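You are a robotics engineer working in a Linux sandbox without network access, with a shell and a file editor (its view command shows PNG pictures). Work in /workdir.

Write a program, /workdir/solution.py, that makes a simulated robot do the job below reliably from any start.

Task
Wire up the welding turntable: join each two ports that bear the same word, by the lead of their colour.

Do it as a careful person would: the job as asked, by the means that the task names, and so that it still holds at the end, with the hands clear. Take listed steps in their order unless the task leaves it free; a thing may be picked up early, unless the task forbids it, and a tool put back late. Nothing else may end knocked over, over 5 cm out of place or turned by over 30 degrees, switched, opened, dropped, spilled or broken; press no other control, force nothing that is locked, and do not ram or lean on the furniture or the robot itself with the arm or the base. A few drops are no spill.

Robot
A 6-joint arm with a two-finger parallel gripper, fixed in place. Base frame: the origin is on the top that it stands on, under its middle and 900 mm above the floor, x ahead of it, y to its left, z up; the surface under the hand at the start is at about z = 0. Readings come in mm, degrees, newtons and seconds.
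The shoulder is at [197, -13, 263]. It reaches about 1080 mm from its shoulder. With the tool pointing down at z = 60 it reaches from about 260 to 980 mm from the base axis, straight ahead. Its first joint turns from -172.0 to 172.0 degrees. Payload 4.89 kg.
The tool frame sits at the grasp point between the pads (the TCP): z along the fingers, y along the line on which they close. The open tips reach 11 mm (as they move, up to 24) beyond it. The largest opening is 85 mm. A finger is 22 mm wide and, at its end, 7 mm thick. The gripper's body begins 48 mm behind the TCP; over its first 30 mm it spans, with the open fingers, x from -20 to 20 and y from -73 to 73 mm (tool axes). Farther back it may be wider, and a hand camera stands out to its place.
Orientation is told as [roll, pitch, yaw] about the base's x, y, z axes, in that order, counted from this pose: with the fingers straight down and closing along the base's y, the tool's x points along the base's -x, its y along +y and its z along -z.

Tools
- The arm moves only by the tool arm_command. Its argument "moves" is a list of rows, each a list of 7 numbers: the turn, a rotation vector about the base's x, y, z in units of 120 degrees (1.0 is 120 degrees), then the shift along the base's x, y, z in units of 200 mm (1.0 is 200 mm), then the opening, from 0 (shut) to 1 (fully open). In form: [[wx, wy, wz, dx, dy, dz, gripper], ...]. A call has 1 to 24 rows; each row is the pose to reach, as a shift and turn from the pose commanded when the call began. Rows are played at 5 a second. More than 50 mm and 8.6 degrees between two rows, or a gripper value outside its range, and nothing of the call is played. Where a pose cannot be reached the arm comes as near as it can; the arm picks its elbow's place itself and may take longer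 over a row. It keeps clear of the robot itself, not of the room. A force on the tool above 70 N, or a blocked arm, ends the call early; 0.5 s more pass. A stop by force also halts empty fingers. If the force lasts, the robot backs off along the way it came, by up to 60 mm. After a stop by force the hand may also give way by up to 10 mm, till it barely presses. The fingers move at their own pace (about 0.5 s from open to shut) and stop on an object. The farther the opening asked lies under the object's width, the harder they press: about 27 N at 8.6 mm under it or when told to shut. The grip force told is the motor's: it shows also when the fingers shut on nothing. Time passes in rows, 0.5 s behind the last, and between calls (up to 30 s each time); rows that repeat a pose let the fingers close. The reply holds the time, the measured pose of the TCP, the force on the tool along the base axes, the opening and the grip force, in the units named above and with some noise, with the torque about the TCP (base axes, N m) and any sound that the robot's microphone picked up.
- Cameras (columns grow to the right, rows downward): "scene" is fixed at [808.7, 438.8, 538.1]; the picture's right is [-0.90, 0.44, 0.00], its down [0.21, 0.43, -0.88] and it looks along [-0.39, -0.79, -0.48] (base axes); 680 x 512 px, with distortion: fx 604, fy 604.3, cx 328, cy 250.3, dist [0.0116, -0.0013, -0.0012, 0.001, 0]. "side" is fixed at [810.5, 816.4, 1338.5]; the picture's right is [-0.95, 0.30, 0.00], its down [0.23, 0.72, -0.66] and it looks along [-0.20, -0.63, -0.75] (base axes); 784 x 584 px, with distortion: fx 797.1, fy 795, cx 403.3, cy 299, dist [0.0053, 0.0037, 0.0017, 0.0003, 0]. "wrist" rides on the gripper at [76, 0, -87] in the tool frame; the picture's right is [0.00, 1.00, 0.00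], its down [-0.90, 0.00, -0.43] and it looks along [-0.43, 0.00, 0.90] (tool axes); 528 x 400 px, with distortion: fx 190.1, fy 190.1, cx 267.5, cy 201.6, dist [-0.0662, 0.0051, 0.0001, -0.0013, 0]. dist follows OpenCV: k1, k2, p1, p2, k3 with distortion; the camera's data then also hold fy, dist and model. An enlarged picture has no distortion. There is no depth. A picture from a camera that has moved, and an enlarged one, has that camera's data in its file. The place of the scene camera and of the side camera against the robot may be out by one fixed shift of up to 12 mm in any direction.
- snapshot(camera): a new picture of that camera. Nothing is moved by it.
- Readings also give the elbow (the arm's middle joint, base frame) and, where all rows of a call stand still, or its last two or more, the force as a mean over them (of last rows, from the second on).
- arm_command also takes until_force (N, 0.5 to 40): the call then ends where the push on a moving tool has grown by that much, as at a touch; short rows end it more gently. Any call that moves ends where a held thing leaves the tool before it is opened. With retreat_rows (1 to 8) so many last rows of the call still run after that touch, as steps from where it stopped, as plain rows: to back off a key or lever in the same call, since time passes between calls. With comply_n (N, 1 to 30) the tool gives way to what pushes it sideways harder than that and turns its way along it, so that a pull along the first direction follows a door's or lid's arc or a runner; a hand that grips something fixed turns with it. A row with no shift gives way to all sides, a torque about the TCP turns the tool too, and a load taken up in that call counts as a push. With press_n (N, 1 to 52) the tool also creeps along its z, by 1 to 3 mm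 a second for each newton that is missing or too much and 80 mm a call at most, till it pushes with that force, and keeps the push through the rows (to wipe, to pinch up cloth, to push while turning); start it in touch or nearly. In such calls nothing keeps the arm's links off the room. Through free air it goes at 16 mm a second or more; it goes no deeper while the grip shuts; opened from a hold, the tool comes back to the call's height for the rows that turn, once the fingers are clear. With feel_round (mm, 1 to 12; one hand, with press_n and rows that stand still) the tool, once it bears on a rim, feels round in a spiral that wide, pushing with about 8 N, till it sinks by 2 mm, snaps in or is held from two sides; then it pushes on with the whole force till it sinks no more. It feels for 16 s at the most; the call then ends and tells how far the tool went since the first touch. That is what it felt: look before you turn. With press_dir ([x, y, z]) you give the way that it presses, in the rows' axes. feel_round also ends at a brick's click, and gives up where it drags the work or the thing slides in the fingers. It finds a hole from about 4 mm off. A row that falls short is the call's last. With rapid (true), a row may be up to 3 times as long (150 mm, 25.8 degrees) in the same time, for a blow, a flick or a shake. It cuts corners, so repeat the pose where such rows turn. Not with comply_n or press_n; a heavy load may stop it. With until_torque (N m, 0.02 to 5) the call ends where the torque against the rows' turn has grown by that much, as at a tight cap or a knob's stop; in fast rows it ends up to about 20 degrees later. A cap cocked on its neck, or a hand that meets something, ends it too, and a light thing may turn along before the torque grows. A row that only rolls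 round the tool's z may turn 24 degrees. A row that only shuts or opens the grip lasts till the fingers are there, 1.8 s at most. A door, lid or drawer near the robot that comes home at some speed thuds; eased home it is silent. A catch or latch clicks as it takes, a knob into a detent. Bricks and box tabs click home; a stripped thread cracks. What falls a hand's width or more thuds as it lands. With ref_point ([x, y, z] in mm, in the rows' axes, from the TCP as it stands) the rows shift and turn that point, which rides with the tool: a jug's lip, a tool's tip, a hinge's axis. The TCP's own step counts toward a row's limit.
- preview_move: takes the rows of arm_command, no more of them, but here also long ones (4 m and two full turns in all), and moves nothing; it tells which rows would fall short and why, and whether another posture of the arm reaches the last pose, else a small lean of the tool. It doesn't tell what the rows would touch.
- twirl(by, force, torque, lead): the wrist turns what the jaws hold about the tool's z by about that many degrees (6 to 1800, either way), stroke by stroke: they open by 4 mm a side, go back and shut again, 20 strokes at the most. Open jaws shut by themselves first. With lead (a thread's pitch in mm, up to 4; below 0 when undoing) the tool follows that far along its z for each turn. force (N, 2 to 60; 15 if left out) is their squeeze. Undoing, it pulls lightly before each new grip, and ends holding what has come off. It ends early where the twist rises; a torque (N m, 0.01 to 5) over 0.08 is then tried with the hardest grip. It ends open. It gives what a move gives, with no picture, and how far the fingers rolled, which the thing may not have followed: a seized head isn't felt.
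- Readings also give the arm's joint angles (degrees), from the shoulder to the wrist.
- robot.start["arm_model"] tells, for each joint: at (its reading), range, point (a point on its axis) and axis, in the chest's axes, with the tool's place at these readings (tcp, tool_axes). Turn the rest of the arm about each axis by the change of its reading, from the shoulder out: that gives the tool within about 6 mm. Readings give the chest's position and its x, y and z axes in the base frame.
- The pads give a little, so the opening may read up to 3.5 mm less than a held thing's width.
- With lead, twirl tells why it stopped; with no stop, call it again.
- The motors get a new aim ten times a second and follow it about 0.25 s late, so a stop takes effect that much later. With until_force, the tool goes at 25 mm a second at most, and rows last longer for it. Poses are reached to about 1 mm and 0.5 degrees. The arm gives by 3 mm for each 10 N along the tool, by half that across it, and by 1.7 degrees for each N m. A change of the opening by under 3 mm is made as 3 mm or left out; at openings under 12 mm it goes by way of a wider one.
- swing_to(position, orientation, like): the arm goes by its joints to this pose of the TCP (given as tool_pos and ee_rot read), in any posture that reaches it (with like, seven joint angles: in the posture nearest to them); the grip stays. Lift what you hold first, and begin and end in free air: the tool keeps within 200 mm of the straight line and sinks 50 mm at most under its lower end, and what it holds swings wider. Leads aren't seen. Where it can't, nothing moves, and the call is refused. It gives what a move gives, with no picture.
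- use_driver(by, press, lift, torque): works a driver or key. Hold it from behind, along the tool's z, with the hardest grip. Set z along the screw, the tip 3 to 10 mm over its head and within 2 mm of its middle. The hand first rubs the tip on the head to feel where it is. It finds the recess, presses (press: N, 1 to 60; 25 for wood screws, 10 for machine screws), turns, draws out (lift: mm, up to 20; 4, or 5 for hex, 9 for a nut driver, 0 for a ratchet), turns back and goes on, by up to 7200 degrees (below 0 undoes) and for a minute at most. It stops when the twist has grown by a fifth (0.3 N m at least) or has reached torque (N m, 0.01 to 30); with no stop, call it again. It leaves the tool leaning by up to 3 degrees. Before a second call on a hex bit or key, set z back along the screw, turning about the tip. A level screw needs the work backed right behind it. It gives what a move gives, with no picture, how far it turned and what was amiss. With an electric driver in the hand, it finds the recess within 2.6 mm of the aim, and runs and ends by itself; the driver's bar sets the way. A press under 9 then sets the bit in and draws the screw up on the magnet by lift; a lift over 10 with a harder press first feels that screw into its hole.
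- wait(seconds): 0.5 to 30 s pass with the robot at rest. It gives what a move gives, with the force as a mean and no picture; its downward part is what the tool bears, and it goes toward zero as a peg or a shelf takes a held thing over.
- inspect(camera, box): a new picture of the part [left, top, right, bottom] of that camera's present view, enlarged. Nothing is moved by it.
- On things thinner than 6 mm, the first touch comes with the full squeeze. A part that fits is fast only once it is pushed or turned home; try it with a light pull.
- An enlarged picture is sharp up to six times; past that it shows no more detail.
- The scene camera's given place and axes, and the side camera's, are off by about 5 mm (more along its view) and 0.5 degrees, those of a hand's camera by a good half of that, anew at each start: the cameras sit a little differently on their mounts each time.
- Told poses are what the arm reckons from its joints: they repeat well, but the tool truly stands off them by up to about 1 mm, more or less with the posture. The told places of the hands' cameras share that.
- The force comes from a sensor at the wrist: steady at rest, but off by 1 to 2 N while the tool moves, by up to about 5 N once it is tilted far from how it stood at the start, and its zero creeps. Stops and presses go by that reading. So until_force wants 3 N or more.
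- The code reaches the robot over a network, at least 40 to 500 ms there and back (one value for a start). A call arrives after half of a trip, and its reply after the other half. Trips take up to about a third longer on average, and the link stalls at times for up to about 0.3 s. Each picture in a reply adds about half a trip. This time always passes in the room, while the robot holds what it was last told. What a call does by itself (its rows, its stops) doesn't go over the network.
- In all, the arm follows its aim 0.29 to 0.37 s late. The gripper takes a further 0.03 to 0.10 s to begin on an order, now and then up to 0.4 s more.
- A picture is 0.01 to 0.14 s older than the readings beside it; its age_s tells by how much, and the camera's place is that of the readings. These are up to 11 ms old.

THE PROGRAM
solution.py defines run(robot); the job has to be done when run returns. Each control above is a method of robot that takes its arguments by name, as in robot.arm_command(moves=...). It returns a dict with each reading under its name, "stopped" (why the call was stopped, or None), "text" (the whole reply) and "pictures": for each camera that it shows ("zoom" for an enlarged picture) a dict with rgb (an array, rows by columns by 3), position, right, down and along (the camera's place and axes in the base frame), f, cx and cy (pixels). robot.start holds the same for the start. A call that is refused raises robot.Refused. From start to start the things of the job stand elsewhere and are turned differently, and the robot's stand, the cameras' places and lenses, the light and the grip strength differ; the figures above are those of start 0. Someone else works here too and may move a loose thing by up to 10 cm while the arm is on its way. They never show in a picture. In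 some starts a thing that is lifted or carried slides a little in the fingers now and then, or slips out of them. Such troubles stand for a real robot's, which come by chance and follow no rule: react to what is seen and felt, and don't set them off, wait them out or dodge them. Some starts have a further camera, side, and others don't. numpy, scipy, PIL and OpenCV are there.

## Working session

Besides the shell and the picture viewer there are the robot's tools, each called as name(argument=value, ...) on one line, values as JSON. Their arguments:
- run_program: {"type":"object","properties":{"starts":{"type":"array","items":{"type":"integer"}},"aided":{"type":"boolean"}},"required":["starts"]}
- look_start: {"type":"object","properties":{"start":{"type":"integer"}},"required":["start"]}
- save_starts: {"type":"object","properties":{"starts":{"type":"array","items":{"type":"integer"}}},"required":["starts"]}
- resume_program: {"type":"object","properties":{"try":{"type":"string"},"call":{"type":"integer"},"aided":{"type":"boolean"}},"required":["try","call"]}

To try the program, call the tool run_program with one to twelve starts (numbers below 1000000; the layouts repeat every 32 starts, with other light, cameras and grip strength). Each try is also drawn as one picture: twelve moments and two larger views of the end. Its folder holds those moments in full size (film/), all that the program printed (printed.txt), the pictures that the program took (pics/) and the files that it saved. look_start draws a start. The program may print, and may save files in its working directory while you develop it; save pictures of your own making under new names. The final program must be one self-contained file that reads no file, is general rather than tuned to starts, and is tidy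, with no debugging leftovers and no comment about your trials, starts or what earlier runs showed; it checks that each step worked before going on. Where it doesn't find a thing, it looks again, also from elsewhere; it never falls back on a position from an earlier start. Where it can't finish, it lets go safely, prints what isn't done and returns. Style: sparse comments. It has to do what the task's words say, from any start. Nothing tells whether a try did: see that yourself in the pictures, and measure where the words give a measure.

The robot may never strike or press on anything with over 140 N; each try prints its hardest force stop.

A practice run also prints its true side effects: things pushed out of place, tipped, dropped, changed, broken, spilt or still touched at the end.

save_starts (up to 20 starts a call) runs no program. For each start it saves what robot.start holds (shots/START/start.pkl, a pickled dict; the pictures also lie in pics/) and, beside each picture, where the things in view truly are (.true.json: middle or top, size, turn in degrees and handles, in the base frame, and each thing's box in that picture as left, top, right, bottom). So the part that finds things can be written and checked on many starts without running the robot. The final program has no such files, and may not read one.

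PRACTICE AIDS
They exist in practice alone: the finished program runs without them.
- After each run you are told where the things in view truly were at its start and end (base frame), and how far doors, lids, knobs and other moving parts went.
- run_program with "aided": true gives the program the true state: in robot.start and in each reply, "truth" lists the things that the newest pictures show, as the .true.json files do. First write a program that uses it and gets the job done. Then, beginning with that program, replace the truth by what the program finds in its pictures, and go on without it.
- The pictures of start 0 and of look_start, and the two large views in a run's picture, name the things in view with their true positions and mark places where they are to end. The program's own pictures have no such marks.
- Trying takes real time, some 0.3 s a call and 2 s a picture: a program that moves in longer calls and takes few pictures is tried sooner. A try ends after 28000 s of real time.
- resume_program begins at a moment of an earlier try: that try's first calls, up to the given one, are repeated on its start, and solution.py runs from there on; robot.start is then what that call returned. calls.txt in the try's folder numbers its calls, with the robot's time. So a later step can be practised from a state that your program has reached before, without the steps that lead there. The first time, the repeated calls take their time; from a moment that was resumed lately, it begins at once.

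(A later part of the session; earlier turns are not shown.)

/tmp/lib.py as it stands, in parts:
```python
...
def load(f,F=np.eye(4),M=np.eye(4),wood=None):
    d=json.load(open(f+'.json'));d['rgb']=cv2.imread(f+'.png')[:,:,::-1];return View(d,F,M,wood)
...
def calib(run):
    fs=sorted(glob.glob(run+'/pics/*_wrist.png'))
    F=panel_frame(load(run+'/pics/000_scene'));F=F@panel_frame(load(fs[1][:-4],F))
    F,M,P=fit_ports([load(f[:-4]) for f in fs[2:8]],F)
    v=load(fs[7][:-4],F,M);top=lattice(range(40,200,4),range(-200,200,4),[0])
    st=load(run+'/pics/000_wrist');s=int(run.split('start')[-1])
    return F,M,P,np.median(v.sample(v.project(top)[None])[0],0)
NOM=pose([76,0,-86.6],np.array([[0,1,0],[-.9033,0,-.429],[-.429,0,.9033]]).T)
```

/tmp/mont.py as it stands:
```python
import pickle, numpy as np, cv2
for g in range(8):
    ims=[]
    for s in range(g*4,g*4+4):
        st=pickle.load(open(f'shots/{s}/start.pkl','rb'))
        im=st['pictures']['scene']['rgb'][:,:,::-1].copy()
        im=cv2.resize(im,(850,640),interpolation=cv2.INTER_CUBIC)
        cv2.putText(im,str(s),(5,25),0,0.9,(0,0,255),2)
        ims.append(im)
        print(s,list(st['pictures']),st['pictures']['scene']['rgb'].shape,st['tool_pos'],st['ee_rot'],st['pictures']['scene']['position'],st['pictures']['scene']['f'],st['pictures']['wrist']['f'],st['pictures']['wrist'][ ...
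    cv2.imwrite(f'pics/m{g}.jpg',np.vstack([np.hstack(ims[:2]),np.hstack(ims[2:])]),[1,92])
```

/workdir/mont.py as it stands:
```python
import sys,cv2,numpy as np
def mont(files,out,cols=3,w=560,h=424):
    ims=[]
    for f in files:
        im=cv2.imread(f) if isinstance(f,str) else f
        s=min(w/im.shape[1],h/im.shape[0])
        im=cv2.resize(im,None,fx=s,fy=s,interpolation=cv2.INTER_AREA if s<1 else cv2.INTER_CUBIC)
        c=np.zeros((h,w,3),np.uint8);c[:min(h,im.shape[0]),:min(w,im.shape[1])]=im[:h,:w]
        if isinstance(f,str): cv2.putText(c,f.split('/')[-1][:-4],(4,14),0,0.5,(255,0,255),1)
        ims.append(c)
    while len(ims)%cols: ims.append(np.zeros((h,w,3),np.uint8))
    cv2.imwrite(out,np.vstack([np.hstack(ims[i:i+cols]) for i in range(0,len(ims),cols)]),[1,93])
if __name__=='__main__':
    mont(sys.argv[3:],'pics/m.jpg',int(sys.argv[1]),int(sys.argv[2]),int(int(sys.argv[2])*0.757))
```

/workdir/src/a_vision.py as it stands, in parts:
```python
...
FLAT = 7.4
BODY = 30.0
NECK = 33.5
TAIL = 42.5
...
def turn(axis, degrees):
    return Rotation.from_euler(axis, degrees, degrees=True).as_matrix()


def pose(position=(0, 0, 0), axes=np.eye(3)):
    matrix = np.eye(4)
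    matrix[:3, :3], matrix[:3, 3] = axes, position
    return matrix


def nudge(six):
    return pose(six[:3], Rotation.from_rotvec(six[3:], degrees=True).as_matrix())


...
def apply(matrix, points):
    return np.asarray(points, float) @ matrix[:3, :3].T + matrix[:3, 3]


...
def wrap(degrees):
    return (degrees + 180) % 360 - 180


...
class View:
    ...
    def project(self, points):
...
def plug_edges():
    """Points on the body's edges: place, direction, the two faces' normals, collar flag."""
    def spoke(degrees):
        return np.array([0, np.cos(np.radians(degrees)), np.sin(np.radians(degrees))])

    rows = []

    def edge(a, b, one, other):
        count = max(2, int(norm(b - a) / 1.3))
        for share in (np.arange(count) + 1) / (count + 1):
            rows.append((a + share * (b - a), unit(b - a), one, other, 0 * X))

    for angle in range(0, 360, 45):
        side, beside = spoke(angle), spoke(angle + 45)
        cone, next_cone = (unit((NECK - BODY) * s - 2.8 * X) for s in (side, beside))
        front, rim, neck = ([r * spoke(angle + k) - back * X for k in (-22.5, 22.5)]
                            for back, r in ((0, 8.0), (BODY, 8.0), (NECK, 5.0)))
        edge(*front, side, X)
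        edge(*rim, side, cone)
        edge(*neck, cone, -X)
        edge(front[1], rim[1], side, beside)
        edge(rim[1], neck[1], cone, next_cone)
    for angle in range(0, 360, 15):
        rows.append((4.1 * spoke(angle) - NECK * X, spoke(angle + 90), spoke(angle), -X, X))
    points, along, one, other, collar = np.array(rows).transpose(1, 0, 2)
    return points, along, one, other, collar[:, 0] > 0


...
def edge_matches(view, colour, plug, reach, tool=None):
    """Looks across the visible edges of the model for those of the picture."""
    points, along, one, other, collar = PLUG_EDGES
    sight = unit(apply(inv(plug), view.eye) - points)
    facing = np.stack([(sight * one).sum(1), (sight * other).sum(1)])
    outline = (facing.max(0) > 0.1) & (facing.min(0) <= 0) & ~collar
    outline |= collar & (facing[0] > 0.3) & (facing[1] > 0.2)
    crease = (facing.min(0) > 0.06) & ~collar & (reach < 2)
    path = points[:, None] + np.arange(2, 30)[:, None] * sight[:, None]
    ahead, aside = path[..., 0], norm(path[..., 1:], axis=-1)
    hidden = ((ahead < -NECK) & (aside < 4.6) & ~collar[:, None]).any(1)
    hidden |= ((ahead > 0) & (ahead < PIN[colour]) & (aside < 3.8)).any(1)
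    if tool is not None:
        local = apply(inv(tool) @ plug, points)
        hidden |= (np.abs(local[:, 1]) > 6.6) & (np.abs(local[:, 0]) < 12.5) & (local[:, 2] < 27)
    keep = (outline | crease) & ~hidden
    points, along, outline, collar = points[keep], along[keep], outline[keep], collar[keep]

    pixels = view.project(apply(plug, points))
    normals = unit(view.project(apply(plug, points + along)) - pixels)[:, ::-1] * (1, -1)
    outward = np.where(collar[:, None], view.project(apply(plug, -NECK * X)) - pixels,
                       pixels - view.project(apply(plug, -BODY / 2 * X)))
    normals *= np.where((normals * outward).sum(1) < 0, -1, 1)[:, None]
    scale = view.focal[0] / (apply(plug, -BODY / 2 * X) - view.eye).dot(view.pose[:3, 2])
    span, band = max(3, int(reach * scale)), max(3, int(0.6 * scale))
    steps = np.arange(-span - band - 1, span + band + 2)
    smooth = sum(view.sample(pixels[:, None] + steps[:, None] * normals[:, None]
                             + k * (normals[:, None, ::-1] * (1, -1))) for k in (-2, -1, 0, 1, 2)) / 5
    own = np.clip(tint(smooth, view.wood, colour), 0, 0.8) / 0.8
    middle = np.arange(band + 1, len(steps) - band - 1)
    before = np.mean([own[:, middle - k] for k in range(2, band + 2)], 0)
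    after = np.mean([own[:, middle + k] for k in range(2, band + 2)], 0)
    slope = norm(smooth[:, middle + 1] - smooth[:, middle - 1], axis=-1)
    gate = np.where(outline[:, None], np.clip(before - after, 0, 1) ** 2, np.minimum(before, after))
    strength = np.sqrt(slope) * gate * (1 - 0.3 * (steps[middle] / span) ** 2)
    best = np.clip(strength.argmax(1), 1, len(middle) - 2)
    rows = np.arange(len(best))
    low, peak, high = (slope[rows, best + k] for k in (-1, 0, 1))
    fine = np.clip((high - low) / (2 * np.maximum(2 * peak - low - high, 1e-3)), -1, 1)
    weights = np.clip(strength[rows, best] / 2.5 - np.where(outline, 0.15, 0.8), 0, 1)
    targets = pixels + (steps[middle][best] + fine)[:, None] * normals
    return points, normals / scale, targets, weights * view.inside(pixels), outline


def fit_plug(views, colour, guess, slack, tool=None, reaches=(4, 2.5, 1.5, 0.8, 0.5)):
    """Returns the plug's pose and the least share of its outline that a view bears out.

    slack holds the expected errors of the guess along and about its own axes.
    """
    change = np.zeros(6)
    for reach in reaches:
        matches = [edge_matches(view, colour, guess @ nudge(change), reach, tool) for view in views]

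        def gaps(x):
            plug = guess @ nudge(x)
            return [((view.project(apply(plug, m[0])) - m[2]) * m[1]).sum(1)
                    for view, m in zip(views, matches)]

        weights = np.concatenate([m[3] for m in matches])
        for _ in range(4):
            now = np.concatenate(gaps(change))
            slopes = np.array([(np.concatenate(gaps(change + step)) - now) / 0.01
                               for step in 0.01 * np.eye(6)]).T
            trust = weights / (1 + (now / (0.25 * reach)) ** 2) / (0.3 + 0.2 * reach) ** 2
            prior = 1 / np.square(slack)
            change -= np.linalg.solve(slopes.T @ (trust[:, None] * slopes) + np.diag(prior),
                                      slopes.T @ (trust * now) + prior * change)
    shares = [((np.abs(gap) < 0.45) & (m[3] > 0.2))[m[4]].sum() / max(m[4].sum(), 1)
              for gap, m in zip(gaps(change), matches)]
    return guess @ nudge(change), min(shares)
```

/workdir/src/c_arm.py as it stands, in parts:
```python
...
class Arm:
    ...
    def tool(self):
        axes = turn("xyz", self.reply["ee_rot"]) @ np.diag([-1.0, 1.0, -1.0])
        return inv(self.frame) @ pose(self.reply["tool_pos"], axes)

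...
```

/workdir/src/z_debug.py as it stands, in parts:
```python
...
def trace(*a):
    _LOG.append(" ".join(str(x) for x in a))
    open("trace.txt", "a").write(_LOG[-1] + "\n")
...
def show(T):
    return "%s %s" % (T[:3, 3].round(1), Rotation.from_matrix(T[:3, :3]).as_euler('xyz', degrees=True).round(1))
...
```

View /workdir/pics/m.jpg

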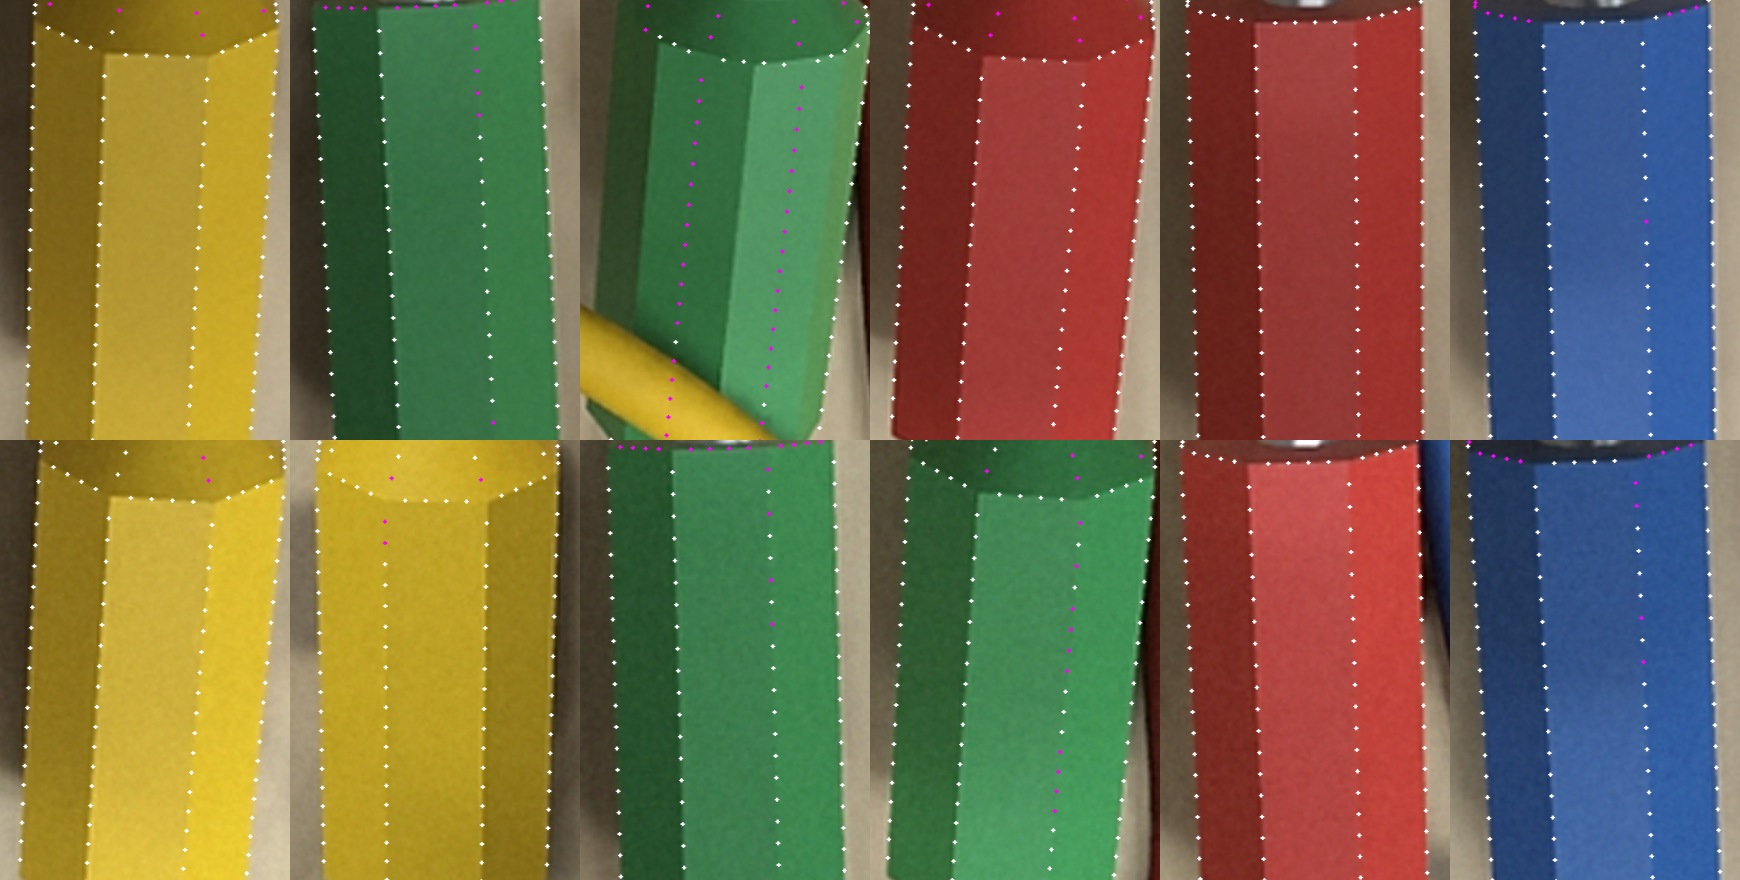

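```bash
cd /workdir; python3 - <<'E'
s=open('src/a_vision.py').read()
s=s.replace('BODY = 30.0\nNECK = 33.5','BODY = 30.1\nNECK = 33.15')
s=s.replace('((0, 8.0), (BODY, 8.0), (NECK, 5.0))','((0, 8.04), (BODY, 8.04), (NECK, 5.02))').replace('rows.append((4.1 * spoke','rows.append((4.25 * spoke')
s=s.replace('''    crease = (facing.min(0) > 0.06) & ~collar & (reach < 2)
''','''    crease = (facing.min(0) > 0.03) & ~collar & (reach < 2)
    # The front face mirrors the bench and may show little colour.
    front = (other[:, 0] > 0.99) & (facing[1] > 0.03)
''')
s=s.replace('''    points, along, outline, collar = points[keep], along[keep], outline[keep], collar[keep]
''','''    points, along, outline, collar, front = (a[keep] for a in (points, along, outline, collar, front))
''')
s=s.replace('''    strength = np.sqrt(slope)''','''    gate[front] = np.maximum(gate, np.where(outline[:, None], 0.4 * (reach < 2), before))[front]
    strength = np.sqrt(slope)''')
s=s.replace('''def fit_plug(views, colour, guess, slack, tool=None, reaches=(4, 2.5, 1.5, 0.8, 0.5)):
    """Returns the plug's pose and the least share of its outline that a view bears out.
''','''def fit_plug(view, colour, guess, slack, reach, tool=None):
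    """Returns the plug's pose and the share of its outline that the view bears out.
''')
a=s.index('    change = np.zeros(6)\n    for reach in reaches')
s=s[:a]+'''    change, prior = np.zeros(6), 1 / np.square(slack)

    def gaps(x):
        return ((view.project(apply(guess @ nudge(x), points)) - targets) * normals).sum(1)

    for reach in (r for r in (4, 2.5, 1.5, 1.0, 0.6, 0.4) if r <= reach):
        points, normals, targets, weights, outline = edge_matches(
            view, colour, guess @ nudge(change), reach, tool)
        for _ in range(4):
            now = gaps(change)
            slopes = np.array([(gaps(change + step) - now) / 0.01 for step in 0.01 * np.eye(6)]).T
            trust = weights / (1 + (now / (0.25 * reach)) ** 2) / (0.1 + 0.3 * reach) ** 2
            change -= np.linalg.solve(slopes.T @ (trust[:, None] * slopes) + np.diag(prior),
                                      slopes.T @ (trust * now) + prior * change)
    support = np.exp(-(gaps(change) / 0.2) ** 2) * (weights > 0.15)
    return guess @ nudge(change), np.average(support, weights=np.where(outline, 1, 0.3))
'''
open('src/a_vision.py','w').write(s)
E
cat > /tmp/t3.py <<'E'
exec(open('/tmp/lib.py').read())
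rng=np.random.default_rng(0)
for run in ('runs/009_start17','runs/009_start5'):
    F,M,P,wood=calib(run)
    fs=[f[:-4] for f in sorted(glob.glob(run+'/pics/*.png'))]
    zs=[f for f in fs if 'zoom' in f][3:]
    T=[l for l in open(run+'/trace.txt').read().split('\n') if l.split(' ')[0] in ('==','lying','grasp','held')]
    k=0;first=True;cnt={}
    for l in T:
        if l.startswith('=='):
            c=l.split()[2];cnt[l]=cnt.get(l,0)+1;key=l
            if not first:k+=3
            first=False
        elif l.startswith('lying'): k+=1
        elif l.startswith('grasp'):
            n=[float(x) for x in re.findall(r'-?\d+\.?\d*',l)];G=pose(n[:3],turn('xyz',n[3:6]))
            ro=wrap(n[3]-180)*(1 if abs(n[5])<90 else -1);G=inv(pose(axes=turn('x',ro)))@G
        else:
            f=zs[k];k+=1
            if cnt[key]>2: continue
            v=load(f,F,M,wood);tool=inv(F)@v.told@inv(NOM);g=tool@inv(G)
            t=time.time();A,q=fit_plug(v,c,g,(4,1,2,3,6,1.5),1.5,tool)
            alts=[fit_plug(v,c,g@nudge([sl,0,0,0,p,0]),(4,1,2,3,6,1.5),4,tool) for sl,p in ((0,0),(5,0),(-5,0),(0,12),(0,-12))]
            print(f[-8:-5],c[0],'pin' if abs(n[5])<90 else 'cab',abs(round(n[4])),show(inv(g)@A),round(q,2),'|',' '.join('%.1f,%.0f:%.2f'%((inv(g)@B)[0,3],Rotation.from_matrix((inv(g)@B)[:3,:3]).as_euler('xyz',degrees=True)[1],qq) for B,qq in alts))
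E
python3 /tmp/t3.py | sed 's/  */ /g'
```

```text
056 y cab 8 [-0.6 -0.1 0.2] [ 0.9 -0.3 -0.6] 0.78 | -0.6,-0:0.78 -0.5,-0:0.78 -0.7,-0:0.78 -0.7,-0:0.78 -0.5,-0:0.78
060 y cab 8 [-0.5 0.1 0.2] [ 0.8 -0.4 -0.1] 0.79 | -0.5,-0:0.79 -0.4,-0:0.80 -0.6,-0:0.79 -0.6,-0:0.79 -0.5,-0:0.79
102 y pin 21 [-0.1 -0. -0.8] [ 0.1 -1. 0.2] 0.94 | -0.1,-1:0.94 -0.1,-1:0.94 -0.1,-1:0.94 -0.2,-1:0.94 -0.1,-1:0.93
106 y pin 21 [-0.1 -0.1 -0.7] [ 0.4 -1. -0.2] 0.94 | -0.1,-1:0.94 -0.1,-1:0.94 -0.1,-1:0.94 0.6,3:0.76 -0.1,-1:0.95
138 g pin 21 [ 1. -0.2 -0.7] [-0.3 0.7 -0.3] 0.92 | 1.0,1:0.92 1.0,1:0.91 -6.1,-1:0.26 0.9,1:0.91 0.9,1:0.88
142 g pin 21 [ 1.1 -0.2 -0.5] [-0.3 0.5 -0.5] 0.93 | 1.1,0:0.93 1.1,0:0.93 -5.9,-1:0.23 1.0,1:0.93 1.1,0:0.90
151 g pin 21 [ 1. -0.2 -0.6] [-0.3 0.6 -0.3] 0.93 | 1.0,1:0.93 1.0,1:0.93 -6.0,0:0.25 0.9,1:0.94 1.1,0:0.93
194 g cab 8 [-0.3 -0.3 -2.8] [-11.4 0.5 -0.5] 0.76 | -0.3,0:0.76 -0.1,0:0.76 -0.5,1:0.76 -0.3,3:0.47 -0.2,0:0.76
197 g cab 8 [-0.2 -0.1 -2.8] [-10.5 0.3 -0.2] 0.68 | -0.3,0:0.75 -0.1,0:0.75 -0.5,1:0.74 0.1,4:0.35 -0.2,0:0.75
229 r cab 8 [-0.7 0.1 0.6] [ 3.1 -1.4 0.1] 0.77 | -0.7,-1:0.77 -0.6,-1:0.77 -0.8,-1:0.77 -0.8,-1:0.77 -0.6,-2:0.77
232 r cab 8 [-0.6 0.2 0.6] [ 3. -1.5 0.2] 0.78 | -0.6,-2:0.79 -0.6,-2:0.78 -0.7,-1:0.78 0.0,4:0.46 -0.6,-2:0.78
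259 r pin 8 [ 0.8 -0.2 0.1] [-0.3 -0.3 -0.2] 0.9 | 0.8,-0:0.90 0.8,-0:0.90 -1.9,1:0.54 0.8,-0:0.90 0.8,-0:0.90
263 r pin 8 [ 0.8 -0.2 0. ] [-0.2 -0.2 -0.4] 0.88 | 0.8,-0:0.88 0.8,-0:0.88 -1.0,0:0.54 0.8,-0:0.88 0.8,-0:0.88
289 b pin 8 [ 0.4 -0.2 -0.2] [ 0.4 1.3 -0.3] 0.92 | 0.4,1:0.92 4.2,1:0.52 0.4,1:0.84 0.3,1:0.92 -1.6,-9:0.59
310 b pin 8 [ 0.4 -0. -0.5] [-1.6 1.2 -0.1] 0.92 | 0.4,1:0.92 0.4,1:0.92 0.2,0:0.73 0.4,1:0.92 -2.2,-11:0.60
054 y cab 8 [-0.1 0.3 0. ] [ 2.7 -0.1 0.3] 0.82 | -0.1,-0:0.83 -0.0,-0:0.83 -0.2,-0:0.82 -0.2,-0:0.82 -0.1,-0:0.83
058 y cab 8 [-0.1 0.2 -0. ] [ 2.4 -0. 0.3] 0.81 | -0.1,-0:0.81 0.1,-0:0.80 -0.2,0:0.80 -0.2,0:0.81 0.1,-0:0.81
096 y cab 8 [ 0. 0.2 -0.3] [ 0.7 -0.1 0.2] 0.78 | 0.0,-0:0.78 0.1,-0:0.78 -0.1,0:0.79 -0.1,0:0.78 0.1,-0:0.78
100 y cab 8 [-0. 0.1 -0.2] [ 0.7 -0.1 -0.1] 0.8 | -0.0,-0:0.80 0.1,-0:0.80 -0.1,-0:0.80 -0.1,0:0.80 0.0,-0:0.80
133 g pin 21 [ 0.3 -0.3 -0.3] [ 0.1 0.8 -0.1] 0.89 | 0.3,1:0.90 0.3,1:0.90 0.2,1:0.90 0.2,1:0.88 0.2,1:0.90
156 g pin 21 [ 1. -0.3 -0. ] [-0.3 0.9 -0.1] 0.9 | 1.0,1:0.90 1.0,1:0.90 -4.7,-0:0.29 0.9,1:0.90 0.7,-3:0.68
160 g pin 21 [ 1. -0.4 0. ] [-0.3 0.8 -0.4] 0.93 | 1.0,1:0.93 1.0,1:0.94 -3.6,0:0.36 0.9,1:0.91 1.0,1:0.94
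168 g pin 21 [ 1. -0.3 0.1] [-0.3 0.8 -0.4] 0.93 | 1.0,1:0.93 1.0,1:0.93 -4.4,-0:0.30 0.9,1:0.92 1.0,0:0.93
287 g cab 21 [-1.2 0.2 1.2] [ 4. -2. 0.4] 0.82 | -1.2,-2:0.82 -1.0,-2:0.82 -1.3,-2:0.82 -0.5,2:0.50 -1.1,-2:0.82
291 g cab 21 [-1.1 0.3 1.1] [ 3.8 -2. 0.7] 0.75 | -1.1,-2:0.74 -1.0,-2:0.75 -1.3,-2:0.74 -0.3,2:0.44 -1.0,-2:0.75
325 r cab 8 [-0.1 0.2 -0.7] [-0.3 -0.3 0.1] 0.78 | -0.1,-0:0.78 -0.0,-0:0.78 -0.2,-0:0.78 -0.2,-0:0.78 -0.1,-0:0.78
328 r cab 8 [-0.2 0.3 -0.7] [-0.3 -0.2 0.5] 0.8 | -0.2,-0:0.80 -0.1,-0:0.79 -0.3,-0:0.80 -0.2,-0:0.80 -0.1,-0:0.79
367 r pin 8 [ 0.2 0. -1.1] [6.1 1.1 0.9] 0.86 | 0.2,1:0.86 0.2,1:0.86 0.2,1:0.83 0.1,1:0.86 0.2,1:0.86
370 r pin 8 [ 0.1 -0. -1.1] [5.8 1.2 0.7] 0.87 | 0.1,1:0.87 0.1,1:0.87 0.1,1:0.87 0.1,1:0.87 0.2,1:0.87
395 b pin 8 [-0.1 -0.2 -0.2] [-0.3 1.1 -0. ] 0.91 | -0.1,1:0.91 4.2,2:0.45 -1.7,-6:0.62 -0.1,1:0.91 -2.4,-10:0.62
416 b pin 8 [ 0.4 -0.2 -1.5] [-0.6 1.1 -0.1] 0.91 | -0.8,-5:0.64 0.4,1:0.91 -2.6,1:0.55 0.4,1:0.91 -2.1,-12:0.59
```

```bash
cd /workdir; grep -A7 -E "^grasp .*True 3.0" runs/009_start17/trace.txt | sed 's/  */ /g' | cut -c1-200; grep -A5 -E "^grasp .*23 True 1.0" runs/009_start5/trace.txt | sed 's/  */ /g'| cut -c1-200; ls runs/009_start5/pics | grep png | tr '\n' ' ' | grep -o "3[34][0-9]_[a-z]*" | tr '\n' ' '; python3 mont.py 3 528 runs/009_start17/pics/{168_zoom,174_zoom,281_scene}.png runs/009_start5/pics/{341_zoom,347_zoom,392_scene}.png 2>&1 | tail -1
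```

```text
grasp [-21.3 -1.3 18.5] [176. 8. 179.4] 23 True 3.0
 t306 [170.7 -37.6 100.9] az79 [0. 8.] err [ 0.7 -0.6 0. ] F [0.1 0.2 0.7] w 22.4 j7 26 {'until_force': 10} 
 t310 [170.7 -37.6 25.9] az79 [0. 8.] err [ 0.4 -1.2 7.5] F [-1.5 0.5 1.3] w 22.8 j7 25 {'until_force': 6} ['stopped in row 3: the force on the tool changed by as much as was asked; the commanded pose
 t312 [171.1 -38.8 175. ] az79 [-0. 9.] err [-0.1 0.3 0.4] F [-0.6 0.3 -0.4] w 22.8 j7 25 
 t316 [ 176.5 -229.8 273.6] az-180 [0. 0.] err [-0.5 0.3 -0.5] F [-0.1 0.6 0.3] w 22.8 j7 -80 
 t319 [176.5 0.2 273.6] az-180 [0. 0.] err [-0.2 0.2 -0.4] F [-0.1 -0.3 0.1] w 22.8 j7 -75 
 t322 [176.5 190.2 273.6] az-180 [0. 0.] err [-0.4 0.2 -0.2] F [-0.3 -0.3 0. ] w 22.8 j7 -67 
 gap yellow -145.0 1.14 1.5
grasp [-23.1 -0. 19.2] [-179.9 -21. -0.1] 23 True 1.0
 t579 [201.3 22.2 101.9] az74 [ -0. -21.] err [-0.3 0.2 -0.2] F [1.1 0.6 0.4] w 22.8 j7 34 {'until_force': 10} 
 t583 [201.3 22.2 26.9] az74 [ -0. -21.] err [-0.3 0.1 3.5] F [0.7 1.3 2.5] w 22.8 j7 34 {'until_force': 6} ['stopped in row 3: the force on the tool changed by as much as was asked; the commanded pos
 t585 [201. 22.2 175. ] az74 [ -0. -21.] err [-0.4 0.9 -0.5] F [1. 0.9 0.4] w 22.8 j7 34 
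 t589 [176. 190. 273.4] az-180 [0. 0.] err [ 0.3 0.6 -0.6] F [-0. -0.4 -0.4] w 22.8 j7 -55 
 t591 [176. 0. 273.4] az-180 [0. 0.] err [-0.1 0.1 -0.6] F [ 0.2 -0.1 -1. ] w 22.8 j7 -68 
341_zoom 343_zoom 345_zoom 346_scene 349_zoom AttributeError: 'NoneType' object has no attribute 'shape'
```

```bash
cd /workdir; python3 mont.py 3 528 runs/009_start17/pics/{168_zoom,174_zoom,281_scene}.png runs/009_start5/pics/{343_zoom,349_zoom,346_scene}.png; grep -hE "^   gap" runs/009_start*/trace.txt | awk '{print $2,$3,$4,$5}' | sort | uniq -c | awk '{printf "%s %s %s %s | ",$2,$3,$4,$5}' | cut -c1-1800
```

```text
green 18.0 1.1 -0.5 | green 18.0 1.11 -1.0 | green 18.0 1.12 0.0 | green 18.0 1.13 -0.5 | green 18.0 1.13 0.0 | green 18.0 1.13 0.5 | green 229.0 0.39 25.5 | green 229.0 1.13 1.0 | green 229.0 1.14 -1.0 | green 229.0 1.15 -0.5 | green 229.0 1.17 1.0 | green 229.0 1.18 -0.5 | green 229.0 1.18 -1.0 | green 229.0 1.18 1.0 | green 234.0 0.59 18.5 | green 234.0 0.6 20.0 | green 234.0 0.62 19.5 | green 234.0 0.63 18.5 | green 234.0 0.66 19.0 | green 234.0 0.67 19.0 | green 234.0 0.71 20.5 | green 234.0 0.72 18.5 | green 234.0 0.76 19.0 | green 234.0 0.82 19.5 | green 234.0 0.82 20.0 | green 234.0 0.86 19.5 | green 24.0 1.11 -0.5 | green 24.0 1.12 -0.5 | green 24.0 1.12 0.0 | green 24.0 1.12 1.0 | green 24.0 1.12 1.5 | green 24.0 1.12 2.0 | green 24.0 1.14 -0.5 | green 24.0 1.14 2.0 | red -232.0 1.12 1.5 | red -232.0 1.13 -0.5 | red -232.0 1.13 -1.0 | red -232.0 1.14 1.5 | red -232.0 1.15 0.0 | red -232.0 1.15 0.5 | red -232.0 1.15 1.0 | red -232.0 1.16 -1.5 | red -232.0 1.17 1.0 | red -237.0 1.15 1.5 | red -237.0 1.16 1.0 | red -237.0 1.17 0.5 | red -72.0 1.07 1.0 | red -72.0 1.08 -0.5 | red -72.0 1.08 0.0 | red -72.0 1.09 0.5 | red -72.0 1.09 1.0 | red -72.0 1.09 1.5 | red -72.0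 1.11 0.0 | red -78.0 1.08 0.0 | red -78.0 1.09 0.0 | red -78.0 1.1 0.5 | red -78.0 1.12 -0.5 | yellow -145.0 1.1 -1.0 | yellow -145.0 1.11 -1.0 | yellow -145.0 1.12 -1.0 | yellow -145.0 1.12 -1.5 | yellow -145.0 1.12 0.0 | yellow -145.0 1.12 1.0 | yellow -145.0 1.13 -1.0 | yellow -145.0 1.13 2.0 | yellow -145.0 1.14 1.0 | yellow -145.0 1.14 1.5 | yellow -145.0 1.14 2.0 | yellow -150.0 1.12 -0.5 | yellow -150.0 1.12 2.0 | yellow -150.0 1.13 0.0 | yellow -150.0 1.13 2.5 | yellow -150.0 1.14 -0.5 | yellow -150.0 1.14 0.0 | yellow -150.0 1.14 2.0 | yellow -150.0 1.14 2.5 | yellow -150.0 1.15 1.5 | yellow
```

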